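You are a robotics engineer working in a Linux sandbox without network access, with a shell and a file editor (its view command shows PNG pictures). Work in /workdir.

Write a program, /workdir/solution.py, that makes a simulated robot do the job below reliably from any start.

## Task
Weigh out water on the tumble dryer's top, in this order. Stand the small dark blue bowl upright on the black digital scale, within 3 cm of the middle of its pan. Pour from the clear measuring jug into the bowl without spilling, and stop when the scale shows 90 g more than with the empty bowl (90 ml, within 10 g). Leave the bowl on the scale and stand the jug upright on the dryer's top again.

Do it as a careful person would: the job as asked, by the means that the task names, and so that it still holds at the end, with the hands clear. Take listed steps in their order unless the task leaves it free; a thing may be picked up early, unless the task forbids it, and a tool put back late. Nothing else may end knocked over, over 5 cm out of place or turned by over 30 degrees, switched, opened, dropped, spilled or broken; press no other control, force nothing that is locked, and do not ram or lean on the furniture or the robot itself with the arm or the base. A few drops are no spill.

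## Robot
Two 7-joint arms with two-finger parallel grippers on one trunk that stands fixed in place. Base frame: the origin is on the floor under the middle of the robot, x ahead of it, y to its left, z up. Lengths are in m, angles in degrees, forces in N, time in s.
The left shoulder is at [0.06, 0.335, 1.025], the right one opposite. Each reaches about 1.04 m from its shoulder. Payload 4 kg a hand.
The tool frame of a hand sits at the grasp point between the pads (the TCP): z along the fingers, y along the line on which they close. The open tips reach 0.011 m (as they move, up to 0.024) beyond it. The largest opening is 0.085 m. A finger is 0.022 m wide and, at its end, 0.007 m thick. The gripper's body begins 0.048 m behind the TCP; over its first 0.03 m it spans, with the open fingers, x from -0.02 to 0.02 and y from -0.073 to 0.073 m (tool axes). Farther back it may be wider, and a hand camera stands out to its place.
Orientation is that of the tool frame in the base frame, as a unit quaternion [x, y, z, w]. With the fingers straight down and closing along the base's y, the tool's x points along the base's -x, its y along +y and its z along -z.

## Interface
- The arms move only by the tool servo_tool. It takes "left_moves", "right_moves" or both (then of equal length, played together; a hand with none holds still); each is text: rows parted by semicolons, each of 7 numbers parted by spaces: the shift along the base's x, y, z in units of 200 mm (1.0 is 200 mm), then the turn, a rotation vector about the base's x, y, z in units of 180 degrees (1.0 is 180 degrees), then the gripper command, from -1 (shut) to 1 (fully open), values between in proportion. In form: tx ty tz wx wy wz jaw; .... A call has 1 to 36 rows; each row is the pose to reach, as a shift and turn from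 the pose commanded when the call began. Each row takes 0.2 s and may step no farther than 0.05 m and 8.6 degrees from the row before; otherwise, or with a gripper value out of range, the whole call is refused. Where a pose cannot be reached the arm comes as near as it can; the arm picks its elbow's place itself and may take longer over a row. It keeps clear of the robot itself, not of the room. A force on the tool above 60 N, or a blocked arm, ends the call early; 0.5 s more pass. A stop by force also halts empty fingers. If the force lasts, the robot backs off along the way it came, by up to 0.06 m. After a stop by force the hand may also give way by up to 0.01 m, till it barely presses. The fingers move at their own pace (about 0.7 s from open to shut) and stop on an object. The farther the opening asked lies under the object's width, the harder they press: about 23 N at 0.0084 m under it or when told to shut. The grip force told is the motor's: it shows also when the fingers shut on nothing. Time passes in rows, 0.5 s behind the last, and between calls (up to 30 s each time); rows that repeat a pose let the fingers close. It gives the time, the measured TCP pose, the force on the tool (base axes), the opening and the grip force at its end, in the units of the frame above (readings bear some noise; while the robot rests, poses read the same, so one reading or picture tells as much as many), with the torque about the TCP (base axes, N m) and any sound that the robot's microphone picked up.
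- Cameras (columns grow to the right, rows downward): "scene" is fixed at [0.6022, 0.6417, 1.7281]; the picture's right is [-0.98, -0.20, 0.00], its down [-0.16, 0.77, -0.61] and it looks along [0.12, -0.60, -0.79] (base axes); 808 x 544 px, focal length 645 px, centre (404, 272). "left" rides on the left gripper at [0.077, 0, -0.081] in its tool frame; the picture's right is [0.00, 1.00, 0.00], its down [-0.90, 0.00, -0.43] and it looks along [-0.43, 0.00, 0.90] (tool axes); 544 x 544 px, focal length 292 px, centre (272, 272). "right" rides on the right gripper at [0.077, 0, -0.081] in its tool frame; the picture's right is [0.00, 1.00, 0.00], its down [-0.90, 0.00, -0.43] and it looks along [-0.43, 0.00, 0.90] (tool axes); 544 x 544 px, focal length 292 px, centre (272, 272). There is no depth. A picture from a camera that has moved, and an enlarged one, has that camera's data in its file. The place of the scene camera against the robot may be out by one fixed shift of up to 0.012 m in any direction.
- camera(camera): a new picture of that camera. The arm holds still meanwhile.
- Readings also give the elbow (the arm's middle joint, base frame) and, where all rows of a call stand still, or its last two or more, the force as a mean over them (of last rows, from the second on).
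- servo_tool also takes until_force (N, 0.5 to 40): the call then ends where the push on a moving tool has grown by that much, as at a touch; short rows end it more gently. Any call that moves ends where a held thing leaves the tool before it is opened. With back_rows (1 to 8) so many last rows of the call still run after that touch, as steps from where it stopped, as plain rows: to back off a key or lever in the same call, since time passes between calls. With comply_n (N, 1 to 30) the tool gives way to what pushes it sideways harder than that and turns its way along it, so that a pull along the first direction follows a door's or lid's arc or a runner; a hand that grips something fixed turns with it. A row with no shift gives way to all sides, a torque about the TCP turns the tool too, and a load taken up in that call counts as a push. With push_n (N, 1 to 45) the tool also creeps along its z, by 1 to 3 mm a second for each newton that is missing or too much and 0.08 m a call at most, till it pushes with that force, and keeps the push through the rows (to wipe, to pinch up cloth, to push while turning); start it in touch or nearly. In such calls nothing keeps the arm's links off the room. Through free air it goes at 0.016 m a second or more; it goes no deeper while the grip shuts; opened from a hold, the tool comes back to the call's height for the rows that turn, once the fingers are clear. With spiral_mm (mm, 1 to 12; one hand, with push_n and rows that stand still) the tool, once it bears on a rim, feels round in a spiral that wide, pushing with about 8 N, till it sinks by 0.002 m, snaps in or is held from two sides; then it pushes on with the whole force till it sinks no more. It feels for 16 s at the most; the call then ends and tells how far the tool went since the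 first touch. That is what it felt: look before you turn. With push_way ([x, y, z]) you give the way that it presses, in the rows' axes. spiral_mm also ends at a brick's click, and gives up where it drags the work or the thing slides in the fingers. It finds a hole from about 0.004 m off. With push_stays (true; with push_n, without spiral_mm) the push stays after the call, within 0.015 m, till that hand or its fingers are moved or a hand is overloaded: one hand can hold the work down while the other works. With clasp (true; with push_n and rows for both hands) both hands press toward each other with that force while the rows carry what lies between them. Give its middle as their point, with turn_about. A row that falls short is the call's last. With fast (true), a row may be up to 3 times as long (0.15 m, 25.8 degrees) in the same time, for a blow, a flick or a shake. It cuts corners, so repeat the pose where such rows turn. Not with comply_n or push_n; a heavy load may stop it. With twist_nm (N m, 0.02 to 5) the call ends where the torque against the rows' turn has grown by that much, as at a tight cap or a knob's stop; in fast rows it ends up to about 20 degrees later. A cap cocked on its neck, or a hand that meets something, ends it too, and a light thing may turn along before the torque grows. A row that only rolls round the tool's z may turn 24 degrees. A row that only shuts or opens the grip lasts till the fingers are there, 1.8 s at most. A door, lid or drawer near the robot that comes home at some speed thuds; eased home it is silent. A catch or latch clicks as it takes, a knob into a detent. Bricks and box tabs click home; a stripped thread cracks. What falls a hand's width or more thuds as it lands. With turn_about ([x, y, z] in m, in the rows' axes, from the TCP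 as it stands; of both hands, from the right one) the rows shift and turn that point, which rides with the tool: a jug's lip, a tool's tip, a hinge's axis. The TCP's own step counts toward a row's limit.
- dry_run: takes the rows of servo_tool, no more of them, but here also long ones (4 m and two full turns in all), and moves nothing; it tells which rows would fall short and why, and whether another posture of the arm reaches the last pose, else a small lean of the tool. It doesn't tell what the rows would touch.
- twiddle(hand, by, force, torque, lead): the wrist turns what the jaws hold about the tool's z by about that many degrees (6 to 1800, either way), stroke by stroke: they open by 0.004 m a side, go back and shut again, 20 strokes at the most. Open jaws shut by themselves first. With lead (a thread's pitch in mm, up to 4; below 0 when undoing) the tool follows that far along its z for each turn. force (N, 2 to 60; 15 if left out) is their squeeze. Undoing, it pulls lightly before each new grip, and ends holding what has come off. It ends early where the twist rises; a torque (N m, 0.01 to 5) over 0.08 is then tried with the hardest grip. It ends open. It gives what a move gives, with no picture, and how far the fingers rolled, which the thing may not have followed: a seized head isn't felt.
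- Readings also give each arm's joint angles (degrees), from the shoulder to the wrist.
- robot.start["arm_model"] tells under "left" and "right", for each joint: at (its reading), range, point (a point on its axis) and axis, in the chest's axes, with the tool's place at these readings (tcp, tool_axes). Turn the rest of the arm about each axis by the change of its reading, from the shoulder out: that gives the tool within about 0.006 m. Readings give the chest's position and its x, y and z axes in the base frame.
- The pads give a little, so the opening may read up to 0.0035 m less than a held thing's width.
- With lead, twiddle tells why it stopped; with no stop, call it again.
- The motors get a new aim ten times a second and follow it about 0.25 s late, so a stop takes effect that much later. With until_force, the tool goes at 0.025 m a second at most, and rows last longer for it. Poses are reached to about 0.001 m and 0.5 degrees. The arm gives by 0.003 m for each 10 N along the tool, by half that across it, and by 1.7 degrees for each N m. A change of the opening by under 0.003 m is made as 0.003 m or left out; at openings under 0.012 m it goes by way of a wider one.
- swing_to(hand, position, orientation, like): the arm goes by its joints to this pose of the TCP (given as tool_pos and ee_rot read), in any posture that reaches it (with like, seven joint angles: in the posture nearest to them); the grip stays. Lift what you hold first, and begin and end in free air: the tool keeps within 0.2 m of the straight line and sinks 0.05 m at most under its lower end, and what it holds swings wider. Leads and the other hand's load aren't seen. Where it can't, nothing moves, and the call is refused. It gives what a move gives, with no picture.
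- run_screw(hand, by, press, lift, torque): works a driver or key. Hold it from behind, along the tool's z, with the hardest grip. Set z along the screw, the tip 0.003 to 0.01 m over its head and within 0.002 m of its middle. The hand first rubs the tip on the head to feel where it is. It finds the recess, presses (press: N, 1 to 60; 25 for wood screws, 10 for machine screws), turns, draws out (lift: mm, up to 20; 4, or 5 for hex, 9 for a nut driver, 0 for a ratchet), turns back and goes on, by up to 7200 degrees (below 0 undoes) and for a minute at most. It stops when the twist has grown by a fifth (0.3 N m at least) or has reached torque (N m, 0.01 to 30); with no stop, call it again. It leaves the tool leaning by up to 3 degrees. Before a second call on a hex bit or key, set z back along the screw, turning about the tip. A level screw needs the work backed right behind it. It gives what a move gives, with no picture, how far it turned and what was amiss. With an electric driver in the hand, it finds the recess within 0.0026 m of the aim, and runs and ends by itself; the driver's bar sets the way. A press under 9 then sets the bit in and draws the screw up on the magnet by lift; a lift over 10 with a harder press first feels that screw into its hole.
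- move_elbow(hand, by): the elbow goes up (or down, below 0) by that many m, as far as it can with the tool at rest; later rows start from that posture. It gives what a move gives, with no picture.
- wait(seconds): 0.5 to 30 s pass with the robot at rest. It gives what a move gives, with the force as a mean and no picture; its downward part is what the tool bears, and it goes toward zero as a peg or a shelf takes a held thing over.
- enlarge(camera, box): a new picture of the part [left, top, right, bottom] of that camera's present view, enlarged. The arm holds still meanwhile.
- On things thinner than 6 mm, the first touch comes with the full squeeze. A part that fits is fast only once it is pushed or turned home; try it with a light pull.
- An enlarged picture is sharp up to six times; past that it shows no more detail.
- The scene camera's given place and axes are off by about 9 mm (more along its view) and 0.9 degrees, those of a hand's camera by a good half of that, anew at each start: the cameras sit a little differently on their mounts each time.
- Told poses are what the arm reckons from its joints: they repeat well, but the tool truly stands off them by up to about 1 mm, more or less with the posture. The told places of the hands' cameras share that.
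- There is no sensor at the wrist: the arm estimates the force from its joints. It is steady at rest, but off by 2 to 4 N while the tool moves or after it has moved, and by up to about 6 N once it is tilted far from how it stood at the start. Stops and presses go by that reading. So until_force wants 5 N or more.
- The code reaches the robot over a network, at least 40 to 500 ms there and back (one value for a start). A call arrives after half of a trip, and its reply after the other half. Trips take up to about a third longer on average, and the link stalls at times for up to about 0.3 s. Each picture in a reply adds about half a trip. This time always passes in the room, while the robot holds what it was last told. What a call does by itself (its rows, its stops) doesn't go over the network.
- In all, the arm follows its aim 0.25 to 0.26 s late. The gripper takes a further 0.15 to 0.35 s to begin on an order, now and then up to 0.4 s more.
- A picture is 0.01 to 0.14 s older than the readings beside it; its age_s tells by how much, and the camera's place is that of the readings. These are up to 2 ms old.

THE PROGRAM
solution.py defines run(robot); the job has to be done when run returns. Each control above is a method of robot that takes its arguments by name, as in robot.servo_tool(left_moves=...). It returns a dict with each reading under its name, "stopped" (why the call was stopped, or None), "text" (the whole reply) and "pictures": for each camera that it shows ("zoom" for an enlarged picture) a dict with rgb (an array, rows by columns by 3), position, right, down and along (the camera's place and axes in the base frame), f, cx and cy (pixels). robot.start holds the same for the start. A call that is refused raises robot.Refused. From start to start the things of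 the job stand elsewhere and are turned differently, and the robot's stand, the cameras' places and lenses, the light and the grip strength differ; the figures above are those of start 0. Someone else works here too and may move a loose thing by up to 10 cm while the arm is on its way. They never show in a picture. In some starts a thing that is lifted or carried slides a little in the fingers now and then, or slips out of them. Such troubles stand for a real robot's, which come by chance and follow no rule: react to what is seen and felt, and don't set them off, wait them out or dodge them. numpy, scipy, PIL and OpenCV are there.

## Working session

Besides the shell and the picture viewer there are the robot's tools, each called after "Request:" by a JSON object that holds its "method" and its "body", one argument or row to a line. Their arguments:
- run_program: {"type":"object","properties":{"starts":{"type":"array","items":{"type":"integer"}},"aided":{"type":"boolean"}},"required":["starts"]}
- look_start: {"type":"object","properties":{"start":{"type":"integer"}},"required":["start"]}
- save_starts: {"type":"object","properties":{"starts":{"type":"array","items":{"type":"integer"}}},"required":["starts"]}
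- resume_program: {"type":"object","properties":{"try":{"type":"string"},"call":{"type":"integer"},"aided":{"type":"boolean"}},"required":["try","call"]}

Start 0 reads:
clock: 0.0
left_tool_pos: [0.4113, 0.2072, 1.156]
left_ee_rot: [0.0, 1.0, 0.001, 0.002]
left_wrist_force: [0.0, 0.0, 0.0]
left_moment: [0.0, 0.0, 0.0]
left_finger_gap: 0.085
left_gripper_force: 0.1
left_joint angles: [2.6, 8.9, -20.3, 77.1, 3.3, 94.3, 157.5]
left_elbow: [0.1231, 0.333, 1.4409]
right_tool_pos: [0.4273, -0.1693, 1.1038]
right_ee_rot: [0.0, 1.0, 0.0, 0.001]
right_wrist_force: [0.0, 0.0, 0.0]
right_moment: [0.0, 0.0, 0.0]
right_finger_gap: 0.085
right_gripper_force: 0.1
right_joint angles: [-11.9, 17.7, -49.4, 81.2, 13.4, 87.1, 143.2]
right_elbow: [0.1788, -0.363, 1.427]
chest position: [-0.0001, 0.0, 1.0248]
chest axes: [[1.0, 0.0, 0.0], [0.0, 1.0, 0.0], [0.0, 0.0, 1.0]]
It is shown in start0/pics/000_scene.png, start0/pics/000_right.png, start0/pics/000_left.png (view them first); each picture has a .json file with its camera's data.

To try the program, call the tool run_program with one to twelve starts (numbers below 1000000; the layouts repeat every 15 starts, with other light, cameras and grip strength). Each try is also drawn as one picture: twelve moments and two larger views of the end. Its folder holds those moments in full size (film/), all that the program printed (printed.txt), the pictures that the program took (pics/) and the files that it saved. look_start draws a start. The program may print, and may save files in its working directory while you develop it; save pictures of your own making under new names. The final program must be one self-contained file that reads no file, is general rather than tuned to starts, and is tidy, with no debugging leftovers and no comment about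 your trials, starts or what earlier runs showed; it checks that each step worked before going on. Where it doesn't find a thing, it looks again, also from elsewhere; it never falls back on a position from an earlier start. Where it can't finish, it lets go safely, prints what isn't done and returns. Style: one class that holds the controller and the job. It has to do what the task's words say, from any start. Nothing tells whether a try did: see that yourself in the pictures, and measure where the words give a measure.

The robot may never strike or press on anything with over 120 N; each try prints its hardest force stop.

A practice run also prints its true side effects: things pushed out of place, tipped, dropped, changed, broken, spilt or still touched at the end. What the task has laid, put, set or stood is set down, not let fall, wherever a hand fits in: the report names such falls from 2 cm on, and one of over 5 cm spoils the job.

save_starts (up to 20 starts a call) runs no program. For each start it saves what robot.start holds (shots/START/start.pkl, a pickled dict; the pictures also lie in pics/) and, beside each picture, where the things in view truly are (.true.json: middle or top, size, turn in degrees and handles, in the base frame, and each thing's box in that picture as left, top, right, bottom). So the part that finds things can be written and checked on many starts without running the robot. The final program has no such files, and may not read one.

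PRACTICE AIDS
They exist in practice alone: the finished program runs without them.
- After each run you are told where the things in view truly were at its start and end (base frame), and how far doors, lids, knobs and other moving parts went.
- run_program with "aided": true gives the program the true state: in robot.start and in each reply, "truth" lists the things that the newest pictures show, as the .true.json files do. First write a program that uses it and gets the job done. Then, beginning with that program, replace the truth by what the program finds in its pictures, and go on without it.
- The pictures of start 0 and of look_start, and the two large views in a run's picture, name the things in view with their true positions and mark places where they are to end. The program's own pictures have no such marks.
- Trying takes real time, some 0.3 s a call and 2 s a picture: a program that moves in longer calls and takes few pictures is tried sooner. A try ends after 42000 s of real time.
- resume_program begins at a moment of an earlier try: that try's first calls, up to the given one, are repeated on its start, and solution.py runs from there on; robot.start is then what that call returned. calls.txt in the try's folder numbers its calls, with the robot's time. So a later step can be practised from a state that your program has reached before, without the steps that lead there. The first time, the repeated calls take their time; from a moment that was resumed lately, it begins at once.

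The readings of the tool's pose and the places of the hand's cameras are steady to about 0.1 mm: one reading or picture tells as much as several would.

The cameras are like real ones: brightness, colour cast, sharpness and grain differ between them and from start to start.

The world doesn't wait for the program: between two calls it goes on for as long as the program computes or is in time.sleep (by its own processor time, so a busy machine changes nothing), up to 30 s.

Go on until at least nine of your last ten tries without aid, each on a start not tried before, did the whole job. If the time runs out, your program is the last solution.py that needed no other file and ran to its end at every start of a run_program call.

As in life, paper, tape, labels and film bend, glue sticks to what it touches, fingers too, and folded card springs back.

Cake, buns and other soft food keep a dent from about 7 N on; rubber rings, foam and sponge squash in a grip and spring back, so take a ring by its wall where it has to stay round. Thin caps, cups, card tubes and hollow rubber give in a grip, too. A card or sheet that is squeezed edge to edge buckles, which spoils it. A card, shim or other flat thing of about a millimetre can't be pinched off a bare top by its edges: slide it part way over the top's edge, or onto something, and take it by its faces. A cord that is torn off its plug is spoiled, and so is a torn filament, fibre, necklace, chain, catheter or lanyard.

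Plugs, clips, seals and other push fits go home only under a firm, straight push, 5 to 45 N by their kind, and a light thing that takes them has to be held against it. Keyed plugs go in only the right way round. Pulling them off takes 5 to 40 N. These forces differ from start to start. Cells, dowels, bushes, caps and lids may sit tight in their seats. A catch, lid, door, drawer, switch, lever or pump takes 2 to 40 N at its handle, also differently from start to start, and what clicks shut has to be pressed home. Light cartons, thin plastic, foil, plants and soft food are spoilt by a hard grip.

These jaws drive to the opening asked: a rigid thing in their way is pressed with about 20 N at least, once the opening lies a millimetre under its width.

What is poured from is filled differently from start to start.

```bash
cd /workdir; ls -laR . | head -50; cat start0/pics/*.json; nproc; free -g; python3 -c "import cv2, numpy, scipy, sys; print(cv2.__version__, numpy.__version__, scipy.__version__, sys.version)"
```

```text
.:
total 16
drwxr-xr-x  4 agent agent 4096 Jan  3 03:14 .
drwxr-xr-x 22 root  root  4096 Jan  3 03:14 ..
drwxr-xr-x  2 agent agent 4096 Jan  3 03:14 pics
drwxr-xr-x  3 agent agent 4096 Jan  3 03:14 start0

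./pics:
total 8
drwxr-xr-x 2 agent agent 4096 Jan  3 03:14 .
drwxr-xr-x 4 agent agent 4096 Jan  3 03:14 ..

./start0:
total 12
drwxr-xr-x 3 agent agent 4096 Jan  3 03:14 .
drwxr-xr-x 4 agent agent 4096 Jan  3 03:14 ..
drwxr-xr-x 2 agent agent 4096 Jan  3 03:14 pics

./start0/pics:
total 1484
drwxr-xr-x 2 agent agent   4096 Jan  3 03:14 .
drwxr-xr-x 3 agent agent   4096 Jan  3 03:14 ..
-rw-r--r-- 1 agent agent    194 Jan  1  1970 000_left.json
-rw-r--r-- 1 agent agent 410458 Jan  1  1970 000_left.png
-rw-r--r-- 1 agent agent    196 Jan  1  1970 000_right.json
-rw-r--r-- 1 agent agent 466310 Jan  1  1970 000_right.png
-rw-r--r-- 1 agent agent    197 Jan  1  1970 000_scene.json
-rw-r--r-- 1 agent agent 614669 Jan  1  1970 000_scene.png
{"position": [0.3341, 0.2069, 1.2384], "right": [0.0007, 1.0, 0.0032], "down": [0.9009, -0.002, 0.4341], "along": [0.4341, 0.0026, -0.9009], "f": 292.1, "cx": 272.0, "cy": 272.0, "age_s": 0.023}{"position": [0.3497, -0.1703, 1.1845], "right": [0.0008, 1.0, 0.0018], "down": [0.9013, -0.0015, 0.4332], "along": [0.4332, 0.0012, -0.9013], "f": 292.1, "cx": 272.0, "cy": 272.0, "age_s": 0.023}{"position": [0.6022, 0.6417, 1.7281], "right": [-0.9794, -0.202, 0.0], "down": [-0.1598, 0.7747, -0.6119], "along": [0.1236, -0.5992, -0.791], "f": 644.6, "cx": 404.0, "cy": 272.0, "age_s": 0.029}2
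               total        used        free      shared  buff/cache   available
Mem:               3           0           3           0           0           3
Swap:              0           0           0
4.12.0 2.3.5 1.16.1 3.13.15 (main, Aug  5 2026, 12:25:43) [GCC 15.3.0]
```

View /workdir/start0/pics/000_scene.png

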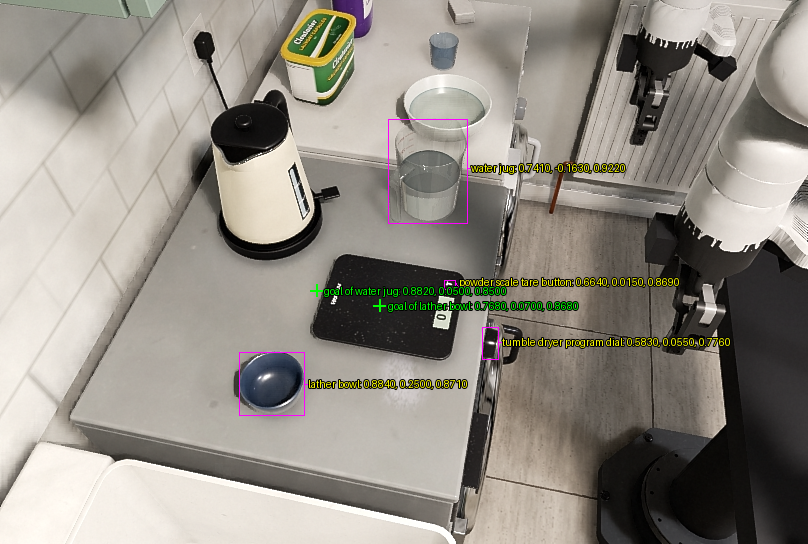

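View /workdir/start0/pics/000_right.png

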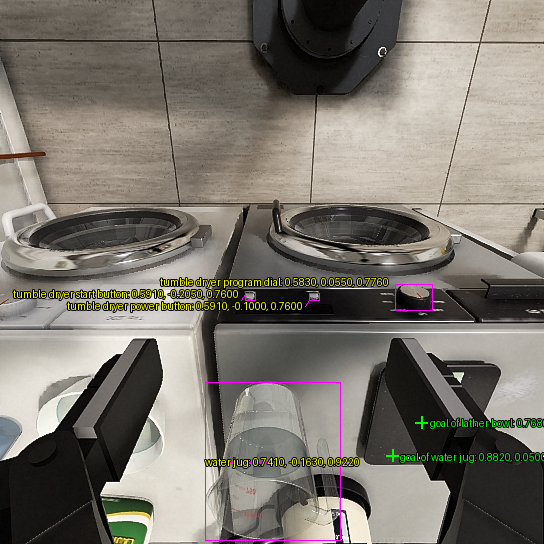

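View /workdir/start0/pics/000_left.png

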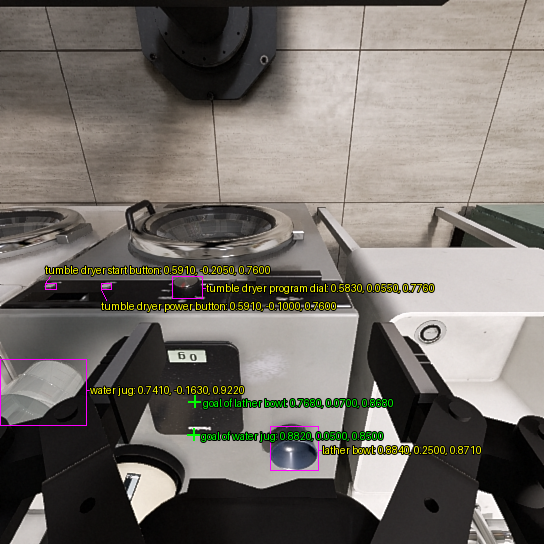

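Request:
{"method": "save_starts", "body": {
  "starts": [0,1,2,3,4,5,6,7,8,9,10,11,12,13,14]
}}

```text
shots/0: start.pkl, pics/000_scene.true.json, pics/000_right.true.json, pics/000_left.true.json
shots/1: start.pkl, pics/000_scene.true.json, pics/000_right.true.json, pics/000_left.true.json
shots/2: start.pkl, pics/000_scene.true.json, pics/000_right.true.json, pics/000_left.true.json
shots/3: start.pkl, pics/000_scene.true.json, pics/000_right.true.json, pics/000_left.true.json
shots/4: start.pkl, pics/000_scene.true.json, pics/000_right.true.json, pics/000_left.true.json
shots/5: start.pkl, pics/000_scene.true.json, pics/000_right.true.json, pics/000_left.true.json
shots/6: start.pkl, pics/000_scene.true.json, pics/000_right.true.json, pics/000_left.true.json
shots/7: start.pkl, pics/000_scene.true.json, pics/000_right.true.json, pics/000_left.true.json
shots/8: start.pkl, pics/000_scene.true.json, pics/000_right.true.json, pics/000_left.true.json
shots/9: start.pkl, pics/000_scene.true.json, pics/000_right.true.json, pics/000_left.true.json
shots/10: start.pkl, pics/000_scene.true.json, pics/000_right.true.json, pics/000_left.true.json
shots/11: start.pkl, pics/000_scene.true.json, pics/000_right.true.json, pics/000_left.true.json
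shots/12: start.pkl, pics/000_scene.true.json, pics/000_right.true.json, pics/000_left.true.json
shots/13: start.pkl, pics/000_scene.true.json, pics/000_right.true.json, pics/000_left.true.json
shots/14: start.pkl, pics/000_scene.true.json, pics/000_right.true.json, pics/000_left.true.json
```

```bash
cd /workdir; ls shots/0 shots/0/pics; cat shots/0/pics/000_scene.true.json; echo; python3 -c "
import pickle
d=pickle.load(open('shots/0/start.pkl','rb'))
for k,v in d.items():
    if k=='pictures':
        for c,p in v.items(): print(c,{a:(b if a!='rgb' else b.shape) for a,b in p.items()})
    else: print(k,':',v)
"
```

```text
shots/0:
pics
start.pkl

shots/0/pics:
000_left.json
000_left.png
000_left.true.json
000_right.json
000_right.png
000_right.true.json
000_scene.json
000_scene.png
000_scene.true.json
{"time_s": 0.0, "things": [{"name": "lather bowl", "centre": [0.884, 0.25, 0.871], "size": [0.092, 0.088, 0.043], "yaw": -145.0, "tilt": 0, "foot_top_z": [0.85, 0.893], "box": [239, 352, 304, 415]}, {"name": "powder scale pan", "top": [0.768, 0.07, 0.868], "size": [0.146, 0.14], "yaw": -90.0}, {"name": "water jug", "centre": [0.741, -0.163, 0.922], "size": [0.173, 0.12, 0.145], "yaw": 62.0, "tilt": 0, "foot_top_z": [0.85, 0.995], "handles": [[0.778, -0.092, 0.93]], "box": [388, 119, 467, 223]}, {"name": "tumble dryer top", "top": [0.882, 0.05, 0.85], "size": [0.58, 0.55], "yaw": -90.0}, {"name": "powder scale tare button", "centre": [0.664, 0.015, 0.869], "handles": [[0.664, 0.015, 0.871]], "moves": "slides", "axis": [0.0, 0.0, -1.0], "now": -0.0, "shut_open": [0.0, 0.002], "box": [444, 280, 455, 289]}, {"name": "tumble dryer start button", "centre": [0.591, -0.205, 0.76], "handles": [[0.589, -0.205, 0.76]], "moves": "slides", "axis": [1.0, 0.0, 0.0], "now": -0.0, "shut_open":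 [0.0, 0.002]}, {"name": "tumble dryer power button", "centre": [0.591, -0.1, 0.76], "handles": [[0.589, -0.1, 0.76]], "moves": "slides", "axis": [1.0, 0.0, 0.0], "now": -0.0, "shut_open": [0.0, 0.002]}, {"name": "tumble dryer program dial", "centre": [0.583, 0.055, 0.776], "handles": [[0.581, 0.055, 0.776]], "moves": "turns", "axis": [1.0, 0.0, 0.0], "pivot": [0.593, 0.055, 0.776], "now": 0.0, "shut_open": [0.0, 315.0], "box": [482, 327, 498, 359]}]}
stopped : None
text : clock: 0.0
left_tool_pos: [0.4113, 0.2072, 1.156]
left_ee_rot: [0.0, 1.0, 0.001, 0.002]
left_wrist_force: [0.0, 0.0, 0.0]
left_moment: [0.0, 0.0, 0.0]
left_finger_gap: 0.085
left_gripper_force: 0.1
left_joint angles: [2.6, 8.9, -20.3, 77.1, 3.3, 94.3, 157.5]
left_elbow: [0.1231, 0.333, 1.4409]
right_tool_pos: [0.4273, -0.1693, 1.1038]
right_ee_rot: [0.0, 1.0, 0.0, 0.001]
right_wrist_force: [0.0, 0.0, 0.0]
right_moment: [0.0, 0.0, 0.0]
right_finger_gap: 0.085
right_gripper_force: 0.1
right_joint angles: [-11.9, 17.7, -49.4, 81.2, 13.4, 87.1, 143.2]
right_elbow: [0.1788, -0.363, 1.427]
chest position: [-0.0001, 0.0, 1.0248]
chest axes: [[1.0, 0.0, 0.0], [0.0, 1.0, 0.0], [0.0, 0.0, 1.0]]
clock : 0.0
left_tool_pos : [0.4113, 0.2072, 1.156]
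left_ee_rot : [0.0, 1.0, 0.001, 0.002]
left_wrist_force : [0.0, 0.0, 0.0]
left_moment : [0.0, 0.0, 0.0]
left_finger_gap : 0.085
left_gripper_force : 0.1
left_joint angles : [2.6, 8.9, -20.3, 77.1, 3.3, 94.3, 157.5]
left_elbow : [0.1231, 0.333, 1.4409]
right_tool_pos : [0.4273, -0.1693, 1.1038]
right_ee_rot : [0.0, 1.0, 0.0, 0.001]
right_wrist_force : [0.0, 0.0, 0.0]
right_moment : [0.0, 0.0, 0.0]
right_finger_gap : 0.085
right_gripper_force : 0.1
right_joint angles : [-11.9, 17.7, -49.4, 81.2, 13.4, 87.1, 143.2]
right_elbow : [0.1788, -0.363, 1.427]
chest position : [-0.0001, 0.0, 1.0248]
chest axes : [[1.0, 0.0, 0.0], [0.0, 1.0, 0.0], [0.0, 0.0, 1.0]]
scene {'position': array([0.6022, 0.6417, 1.7281]), 'right': array([-0.9794, -0.202 ,  0.    ]), 'down': array([-0.1598,  0.7747, -0.6119]), 'along': array([ 0.1236, -0.5992, -0.791 ]), 'f': 644.6, 'cx': 404.0, 'cy': 272.0, 'age_s': 0.029, 'rgb': (544, 808, 3)}
right {'position': array([ 0.3497, -0.1703,  1.1845]), 'right': array([8.0e-04, 1.0e+00, 1.8e-03]), 'down': array([ 0.9013, -0.0015,  0.4332]), 'along': array([ 0.4332,  0.0012, -0.9013]), 'f': 292.1, 'cx': 272.0, 'cy': 272.0, 'age_s': 0.023, 'rgb': (544, 544, 3)}
left {'position': array([0.3341, 0.2069, 1.2384]), 'right': array([7.0e-04, 1.0e+00, 3.2e-03]), 'down': array([ 0.9009, -0.002 ,  0.4341]), 'along': array([ 0.4341,  0.0026, -0.9009]), 'f': 292.1, 'cx': 272.0, 'cy': 272.0, 'age_s': 0.023, 'rgb': (544, 544, 3)}
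arm_model : {'left': {'at': [2.62, 8.95, -20.33, 77.14, 3.27, 94.33, 157.51], 'range': [[-175.0, 175.0], [-126.0, 126.0], [-175.0, 175.0], [2.0, 145.0], [-175.0, 175.0], [-117.0, 117.0], [-175.0, 175.0]], 'point': [[0.06, 0.33, -0.1284], [0.0602, 0.3354, 0.0], [0.0932, 0.3402, 0.2078], [0.1235, 0.3329, 0.416], [0.313, 0.2475, 0.4325], [0.4105, 0.207, 0.4407], [0.411, 0.2071, 0.2733]], 'axis': [[0.0, 0.0, -1.0], [0.0457, 0.999, 0.0], [0.1554, -0.0071, 0.9878], [0.3857, 0.921, -0.054], [0.9212, -0.3812, 0.0777], [0.3822, 0.9241, 0.0028], [0.003, 0.0018, -1.0]], 'slides': [False, False, False, False, False, False, False], 'tcp': [0.4114, 0.2074, 0.1312], 'tool_axes': [[-1.0, -0.0003, -0.003], [-0.0003, 1.0, 0.0018], [0.003, 0.0018, -1.0]]}, 'right': {'at': [-11.91, 17.71, -49.45, 81.17, 13.44, 87.06, 143.18], 'range': [[-175.0, 175.0], [-126.0, 126.0], [-175.0, 175.0], [2.0, 145.0], [-175.0, 175.0], [-117.0, 117.0], [-175.0, 175.0]], 'point': [[0.06, -0.33, -0.1284], [0.0589, -0.3353, 0.0], [0.1202, -0.3547, 0.2004], [0.1792, -0.3629, 0.4023], [0.3422, -0.2331, 0.3935], [0.4267, -0.1696, 0.3882], [0.427, -0.1693, 0.2208]], 'axis': [[0.0, 0.0, 1.0], [0.2064, 0.9785, 0.0], [-0.2977, 0.0628, -0.9526], [-0.574, 0.7855, 0.2312], [-0.7995, -0.5987, 0.0493], [-0.5995, 0.8004, -0.001], [-0.0022, -0.0004, 1.0]], 'slides': [False, False, False, False, False, False, False], 'tcp': [0.4273, -0.1693, 0.0787], 'tool_axes': [[-1.0, -0.0002, -0.0022], [-0.0002, 1.0, 0.0004], [0.0022, 0.0004, -1.0]]}}
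```

```bash
cd /workdir; python3 -c "
import json,pickle,numpy as np,cv2
ims=[]
for s in range(15):
    t=json.load(open(f'shots/{s}/pics/000_scene.true.json'))
    d=pickle.load(open(f'shots/{s}/start.pkl','rb'))
    print('==',s,d['pictures']['scene']['position'],d['pictures']['scene']['along'],d['pictures']['scene']['f'],d['pictures']['left']['f'],d['left_tool_pos'],d['right_tool_pos'],d['chest position'])
    for th in t['things']:
        if 'dryer' in th['name'] and 'top' not in th['name']: continue
        print('   ',{k:v for k,v in th.items() if k not in('box','moves','axis','now','shut_open')})
    ims.append(d['pictures']['scene']['rgb'][:,:,::-1])
ims.append(ims[0]*0)
for k in range(4):
    a=ims[4*k:4*k+4]
    cv2.imwrite(f'/tmp/m{k}.png',np.vstack([np.hstack(a[:2]),np.hstack(a[2:])]))
"
```

```text
== 0 [0.6022 0.6417 1.7281] [ 0.1236 -0.5992 -0.791 ] 644.6 292.1 [0.4113, 0.2072, 1.156] [0.4273, -0.1693, 1.1038] [-0.0001, 0.0, 1.0248]
    {'name': 'lather bowl', 'centre': [0.884, 0.25, 0.871], 'size': [0.092, 0.088, 0.043], 'yaw': -145.0, 'tilt': 0, 'foot_top_z': [0.85, 0.893]}
    {'name': 'powder scale pan', 'top': [0.768, 0.07, 0.868], 'size': [0.146, 0.14], 'yaw': -90.0}
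    {'name': 'water jug', 'centre': [0.741, -0.163, 0.922], 'size': [0.173, 0.12, 0.145], 'yaw': 62.0, 'tilt': 0, 'foot_top_z': [0.85, 0.995], 'handles': [[0.778, -0.092, 0.93]]}
    {'name': 'tumble dryer top', 'top': [0.882, 0.05, 0.85], 'size': [0.58, 0.55], 'yaw': -90.0}
    {'name': 'powder scale tare button', 'centre': [0.664, 0.015, 0.869], 'handles': [[0.664, 0.015, 0.871]]}
== 1 [0.9821 0.8361 1.7966] [-0.3696 -0.641  -0.6727] 596.9 292.1 [0.3045, 0.5802, 1.182] [0.4389, -0.1377, 1.1033] [0.0001, 0.0001, 1.0249]
    {'name': 'lather bowl', 'centre': [0.695, 0.184, 0.871], 'size': [0.092, 0.088, 0.043], 'yaw': -60.0, 'tilt': 0, 'foot_top_z': [0.85, 0.893]}
    {'name': 'powder scale pan', 'top': [0.768, 0.02, 0.868], 'size': [0.146, 0.14], 'yaw': -90.0}
    {'name': 'water jug', 'centre': [0.686, -0.235, 0.922], 'size': [0.173, 0.12, 0.145], 'yaw': -84.0, 'tilt': 0, 'foot_top_z': [0.85, 0.995], 'handles': [[0.695, -0.315, 0.93]]}
    {'name': 'tumble dryer top', 'top': [0.882, 0.0, 0.85], 'size': [0.58, 0.55], 'yaw': -90.0}
    {'name': 'powder scale tare button', 'centre': [0.664, -0.035, 0.869], 'handles': [[0.664, -0.035, 0.871]]}
    {'name': 'powder scale', 'centre': [0.75, 0.02, 0.859], 'size': [0.17, 0.22, 0.018], 'yaw': -90.0, 'tilt': 0, 'foot_top_z': [0.85, 0.868]}
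== 2 [ 0.8258 -0.7731  1.5359] [-0.0866  0.8126 -0.5763] 649.6 292.1 [0.4003, 0.2259, 1.1377] [0.3614, -0.1031, 1.1469] [0.0002, 0.0001, 1.0249]
    {'name': 'lather bowl', 'centre': [0.674, 0.222, 0.871], 'size': [0.092, 0.088, 0.043], 'yaw': 96.0, 'tilt': 0, 'foot_top_z': [0.85, 0.893]}
    {'name': 'powder scale pan', 'top': [0.768, 0.07, 0.868], 'size': [0.146, 0.14], 'yaw': -90.0}
    {'name': 'water jug', 'centre': [0.711, -0.179, 0.922], 'size': [0.173, 0.12, 0.145], 'yaw': 94.0, 'tilt': 0, 'foot_top_z': [0.85, 0.995], 'handles': [[0.706, -0.098, 0.93]]}
    {'name': 'tumble dryer top', 'top': [0.882, 0.05, 0.85], 'size': [0.58, 0.55], 'yaw': -90.0}
    {'name': 'powder scale tare button', 'centre': [0.664, 0.015, 0.869], 'handles': [[0.664, 0.015, 0.871]]}
== 3 [0.6349 0.7262 1.926 ] [-0.035  -0.538  -0.8422] 607.6 292.1 [0.3138, 0.5693, 1.1342] [0.4151, -0.1979, 1.1392] [0.0001, 0.0002, 1.0246]
    {'name': 'lather bowl', 'centre': [0.859, 0.158, 0.871], 'size': [0.092, 0.088, 0.043], 'yaw': 59.0, 'tilt': 0, 'foot_top_z': [0.85, 0.893]}
    {'name': 'powder scale pan', 'top': [0.768, -0.03, 0.868], 'size': [0.146, 0.14], 'yaw': -90.0}
    {'name': 'water jug', 'centre': [0.766, -0.252, 0.922], 'size': [0.173, 0.12, 0.145], 'yaw': -167.0, 'tilt': 0, 'foot_top_z': [0.85, 0.995], 'handles': [[0.687, -0.27, 0.93]]}
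    {'name': 'tumble dryer top', 'top': [0.882, -0.05, 0.85], 'size': [0.58, 0.55], 'yaw': -90.0}
    {'name': 'powder scale tare button', 'centre': [0.664, -0.085, 0.869], 'handles': [[0.664, -0.085, 0.871]]}
== 4 [ 0.5805 -0.7334  1.5261] [ 0.2957  0.7962 -0.5279] 747.3 292.1 [0.4122, 0.2038, 1.1031] [0.4378, -0.1408, 1.1031] [0.0002, -0.0001, 1.0247]
    {'name': 'lather bowl', 'centre': [0.833, 0.22, 0.871], 'size': [0.092, 0.088, 0.043], 'yaw': -9.0, 'tilt': 0, 'foot_top_z': [0.85, 0.893]}
    {'name': 'powder scale pan', 'top': [0.768, 0.07, 0.868], 'size': [0.146, 0.14], 'yaw': -90.0}
    {'name': 'water jug', 'centre': [0.789, -0.174, 0.922], 'size': [0.173, 0.12, 0.145], 'yaw': -149.0, 'tilt': 0, 'foot_top_z': [0.85, 0.995], 'handles': [[0.721, -0.216, 0.93]]}
    {'name': 'tumble dryer top', 'top': [0.882, 0.05, 0.85], 'size': [0.58, 0.55], 'yaw': -90.0}
    {'name': 'powder scale tare button', 'centre': [0.664, 0.015, 0.869], 'handles': [[0.664, 0.015, 0.871]]}
    {'name': 'powder scale', 'centre': [0.75, 0.07, 0.859], 'size': [0.17, 0.22, 0.018], 'yaw': -90.0, 'tilt': 0, 'foot_top_z': [0.85, 0.868]}
== 5 [ 0.6274 -0.8738  1.4939] [ 0.1062  0.8552 -0.5073] 675.6 292.1 [0.4243, 0.1769, 1.1032] [0.3423, -0.1554, 1.1655] [0.0, 0.0001, 1.0248]
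    {'name': 'lather bowl', 'centre': [0.595, 0.187, 0.871], 'size': [0.092, 0.088, 0.043], 'yaw': 29.0, 'tilt': 0, 'foot_top_z': [0.85, 0.893]}
    {'name': 'powder scale pan', 'top': [0.718, -0.03, 0.868], 'size': [0.146, 0.14], 'yaw': -90.0}
    {'name': 'water jug', 'centre': [0.654, -0.209, 0.922], 'size': [0.173, 0.12, 0.145], 'yaw': -176.0, 'tilt': 0, 'foot_top_z': [0.85, 0.995], 'handles': [[0.574, -0.214, 0.93]]}
    {'name': 'tumble dryer top', 'top': [0.832, -0.05, 0.85], 'size': [0.58, 0.55], 'yaw': -90.0}
    {'name': 'powder scale tare button', 'centre': [0.614, -0.085, 0.869], 'handles': [[0.614, -0.085, 0.871]]}
    {'name': 'powder scale', 'centre': [0.7, -0.03, 0.859], 'size': [0.17, 0.22, 0.018], 'yaw': -90.0, 'tilt': 0, 'foot_top_z': [0.85, 0.868]}
== 6 [ 0.6409 -0.6952  1.7193] [ 0.1306  0.7113 -0.6906] 659.8 292.1 [0.4055, 0.2175, 1.1597] [0.3544, -0.1262, 1.1499] [0.0, 0.0, 1.0247]
    {'name': 'lather bowl', 'centre': [0.845, 0.205, 0.871], 'size': [0.092, 0.088, 0.043], 'yaw': -120.0, 'tilt': 0, 'foot_top_z': [0.85, 0.893]}
    {'name': 'powder scale pan', 'top': [0.818, 0.02, 0.868], 'size': [0.146, 0.14], 'yaw': -90.0}
    {'name': 'water jug', 'centre': [0.805, -0.2, 0.922], 'size': [0.173, 0.12, 0.145], 'yaw': -150.0, 'tilt': 0, 'foot_top_z': [0.85, 0.995], 'handles': [[0.736, -0.24, 0.93]]}
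    {'name': 'tumble dryer top', 'top': [0.932, 0.0, 0.85], 'size': [0.58, 0.55], 'yaw': -90.0}
== 7 [ 0.6975 -0.7612  1.5946] [ 0.0065  0.8001 -0.5999] 590.9 292.1 [0.3036, 0.5816, 1.2031] [0.3458, -0.1474, 1.209] [-0.0, -0.0001, 1.025]
    {'name': 'lather bowl', 'centre': [0.813, 0.2, 0.871], 'size': [0.092, 0.088, 0.043], 'yaw': 153.0, 'tilt': 0, 'foot_top_z': [0.85, 0.893]}
    {'name': 'powder scale pan', 'top': [0.718, 0.02, 0.868], 'size': [0.146, 0.14], 'yaw': -90.0}
    {'name': 'water jug', 'centre': [0.664, -0.235, 0.922], 'size': [0.173, 0.12, 0.145], 'yaw': -16.0, 'tilt': 0, 'foot_top_z': [0.85, 0.995], 'handles': [[0.741, -0.258, 0.93]]}
    {'name': 'tumble dryer top', 'top': [0.832, 0.0, 0.85], 'size': [0.58, 0.55], 'yaw': -90.0}
    {'name': 'powder scale tare button', 'centre': [0.614, -0.035, 0.869], 'handles': [[0.614, -0.035, 0.871]]}
== 8 [0.8946 0.7098 1.698 ] [-0.1983 -0.6758 -0.7099] 736.9 292.1 [0.411, 0.2058, 1.1674] [0.3468, -0.1479, 1.1693] [0.0, -0.0, 1.0251]
    {'name': 'lather bowl', 'centre': [0.888, 0.2, 0.871], 'size': [0.092, 0.088, 0.043], 'yaw': -174.0, 'tilt': 0, 'foot_top_z': [0.85, 0.893]}
    {'name': 'powder scale pan', 'top': [0.718, 0.07, 0.868], 'size': [0.146, 0.14], 'yaw': -90.0}
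    {'name': 'water jug', 'centre': [0.758, -0.137, 0.922], 'size': [0.173, 0.12, 0.145], 'yaw': -77.0, 'tilt': 0, 'foot_top_z': [0.85, 0.995], 'handles': [[0.776, -0.216, 0.93]]}
    {'name': 'tumble dryer top', 'top': [0.832, 0.05, 0.85], 'size': [0.58, 0.55], 'yaw': -90.0}
    {'name': 'powder scale tare button', 'centre': [0.614, 0.015, 0.869], 'handles': [[0.614, 0.015, 0.871]]}
    {'name': 'powder scale', 'centre': [0.7, 0.07, 0.859], 'size': [0.17, 0.22, 0.018], 'yaw': -90.0, 'tilt': 0, 'foot_top_z': [0.85, 0.868]}
== 9 [ 0.7565 -0.8355  2.0036] [-0.1134  0.6688 -0.7348] 747.3 292.1 [0.3894, 0.2436, 1.1405] [0.3635, -0.095, 1.1882] [-0.0, 0.0001, 1.0249]
    {'name': 'lather bowl', 'centre': [0.798, 0.288, 0.871], 'size': [0.092, 0.088, 0.043], 'yaw': 146.0, 'tilt': 0, 'foot_top_z': [0.85, 0.893]}
    {'name': 'powder scale pan', 'top': [0.768, 0.07, 0.868], 'size': [0.146, 0.14], 'yaw': -90.0}
    {'name': 'water jug', 'centre': [0.774, -0.133, 0.922], 'size': [0.173, 0.12, 0.145], 'yaw': 101.0, 'tilt': 0, 'foot_top_z': [0.85, 0.995], 'handles': [[0.759, -0.054, 0.93]]}
    {'name': 'tumble dryer top', 'top': [0.882, 0.05, 0.85], 'size': [0.58, 0.55], 'yaw': -90.0}
    {'name': 'powder scale tare button', 'centre': [0.664, 0.015, 0.869], 'handles': [[0.664, 0.015, 0.871]]}
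== 10 [ 0.6593 -0.6326  1.7786] [ 0.1152  0.6637 -0.7391] 672.9 292.1 [0.4273, 0.1695, 1.1029] [0.3589, -0.1107, 1.15] [-0.0001, 0.0, 1.0247]
    {'name': 'lather bowl', 'centre': [0.981, 0.244, 0.871], 'size': [0.092, 0.088, 0.043], 'yaw': 141.0, 'tilt': 0, 'foot_top_z': [0.85, 0.893]}
    {'name': 'powder scale pan', 'top': [0.818, 0.02, 0.868], 'size': [0.146, 0.14], 'yaw': -90.0}
    {'name': 'water jug', 'centre': [0.83, -0.209, 0.922], 'size': [0.173, 0.12, 0.145], 'yaw': -137.0, 'tilt': 0, 'foot_top_z': [0.85, 0.995], 'handles': [[0.771, -0.264, 0.93]]}
    {'name': 'tumble dryer top', 'top': [0.932, 0.0, 0.85], 'size': [0.58, 0.55], 'yaw': -90.0}
    {'name': 'powder scale tare button', 'centre': [0.714, -0.035, 0.869], 'handles': [[0.714, -0.035, 0.871]]}
== 11 [ 0.5687 -0.6734  1.636 ] [ 0.1994  0.7575 -0.6217] 675.7 292.1 [0.3894, 0.2444, 1.173] [0.3672, -0.0808, 1.1716] [-0.0001, -0.0001, 1.0249]
    {'name': 'lather bowl', 'centre': [0.859, 0.218, 0.871], 'size': [0.092, 0.088, 0.043], 'yaw': -175.0, 'tilt': 0, 'foot_top_z': [0.85, 0.893]}
    {'name': 'powder scale pan', 'top': [0.768, 0.07, 0.868], 'size': [0.146, 0.14], 'yaw': -90.0}
    {'name': 'water jug', 'centre': [0.749, -0.139, 0.922], 'size': [0.173, 0.12, 0.145], 'yaw': 73.0, 'tilt': 0, 'foot_top_z': [0.85, 0.995], 'handles': [[0.772, -0.062, 0.93]]}
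    {'name': 'tumble dryer top', 'top': [0.882, 0.05, 0.85], 'size': [0.58, 0.55], 'yaw': -90.0}
    {'name': 'powder scale tare button', 'centre': [0.664, 0.015, 0.869], 'handles': [[0.664, 0.015, 0.871]]}
== 12 [ 0.643  -0.8165  1.5438] [ 0.1079  0.8299 -0.5474] 655.8 292.1 [0.4192, 0.1893, 1.1408] [0.353, -0.1304, 1.1776] [-0.0, 0.0001, 1.0246]
    {'name': 'lather bowl', 'centre': [0.938, 0.156, 0.871], 'size': [0.092, 0.088, 0.043], 'yaw': 145.0, 'tilt': 0, 'foot_top_z': [0.85, 0.893]}
    {'name': 'powder scale pan', 'top': [0.768, 0.02, 0.868], 'size': [0.146, 0.14], 'yaw': -90.0}
    {'name': 'water jug', 'centre': [0.762, -0.222, 0.922], 'size': [0.173, 0.12, 0.145], 'yaw': 82.0, 'tilt': 0, 'foot_top_z': [0.85, 0.995], 'handles': [[0.773, -0.142, 0.93]]}
    {'name': 'tumble dryer top', 'top': [0.882, 0.0, 0.85], 'size': [0.58, 0.55], 'yaw': -90.0}
    {'name': 'powder scale tare button', 'centre': [0.664, -0.035, 0.869], 'handles': [[0.664, -0.035, 0.871]]}
== 13 [ 0.7545 -0.7917  1.5594] [ 0.0217  0.8138 -0.5807] 658.0 292.1 [0.2931, 0.5894, 1.1441] [0.4225, -0.1819, 1.1038] [-0.0001, 0.0001, 1.0249]
    {'name': 'lather bowl', 'centre': [0.858, 0.247, 0.871], 'size': [0.092, 0.088, 0.043], 'yaw': -118.0, 'tilt': 0, 'foot_top_z': [0.85, 0.893]}
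    {'name': 'powder scale pan', 'top': [0.768, 0.02, 0.868], 'size': [0.146, 0.14], 'yaw': -90.0}
    {'name': 'water jug', 'centre': [0.676, -0.19, 0.922], 'size': [0.173, 0.12, 0.145], 'yaw': 154.0, 'tilt': 0, 'foot_top_z': [0.85, 0.995], 'handles': [[0.604, -0.155, 0.93]]}
    {'name': 'tumble dryer top', 'top': [0.882, 0.0, 0.85], 'size': [0.58, 0.55], 'yaw': -90.0}
    {'name': 'powder scale tare button', 'centre': [0.664, -0.035, 0.869], 'handles': [[0.664, -0.035, 0.871]]}
== 14 [ 0.7045 -0.695   1.6661] [ 0.0527  0.7339 -0.6772] 718.8 292.1 [0.3327, 0.1766, 1.1949] [0.4277, -0.1691, 1.1239] [0.0002, 0.0, 1.0248]
    {'name': 'lather bowl', 'centre': [0.985, 0.159, 0.871], 'size': [0.092, 0.088, 0.043], 'yaw': -9.0, 'tilt': 0, 'foot_top_z': [0.85, 0.893]}
    {'name': 'powder scale pan', 'top': [0.768, 0.07, 0.868], 'size': [0.146, 0.14], 'yaw': -90.0}
    {'name': 'water jug', 'centre': [0.801, -0.182, 0.922], 'size': [0.173, 0.12, 0.145], 'yaw': -89.0, 'tilt': 0, 'foot_top_z': [0.85, 0.995], 'handles': [[0.803, -0.262, 0.93]]}
    {'name': 'tumble dryer top', 'top': [0.882, 0.05, 0.85], 'size': [0.58, 0.55], 'yaw': -90.0}
    {'name': 'powder scale tare button', 'centre': [0.664, 0.015, 0.869], 'handles': [[0.664, 0.015, 0.871]]}
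```

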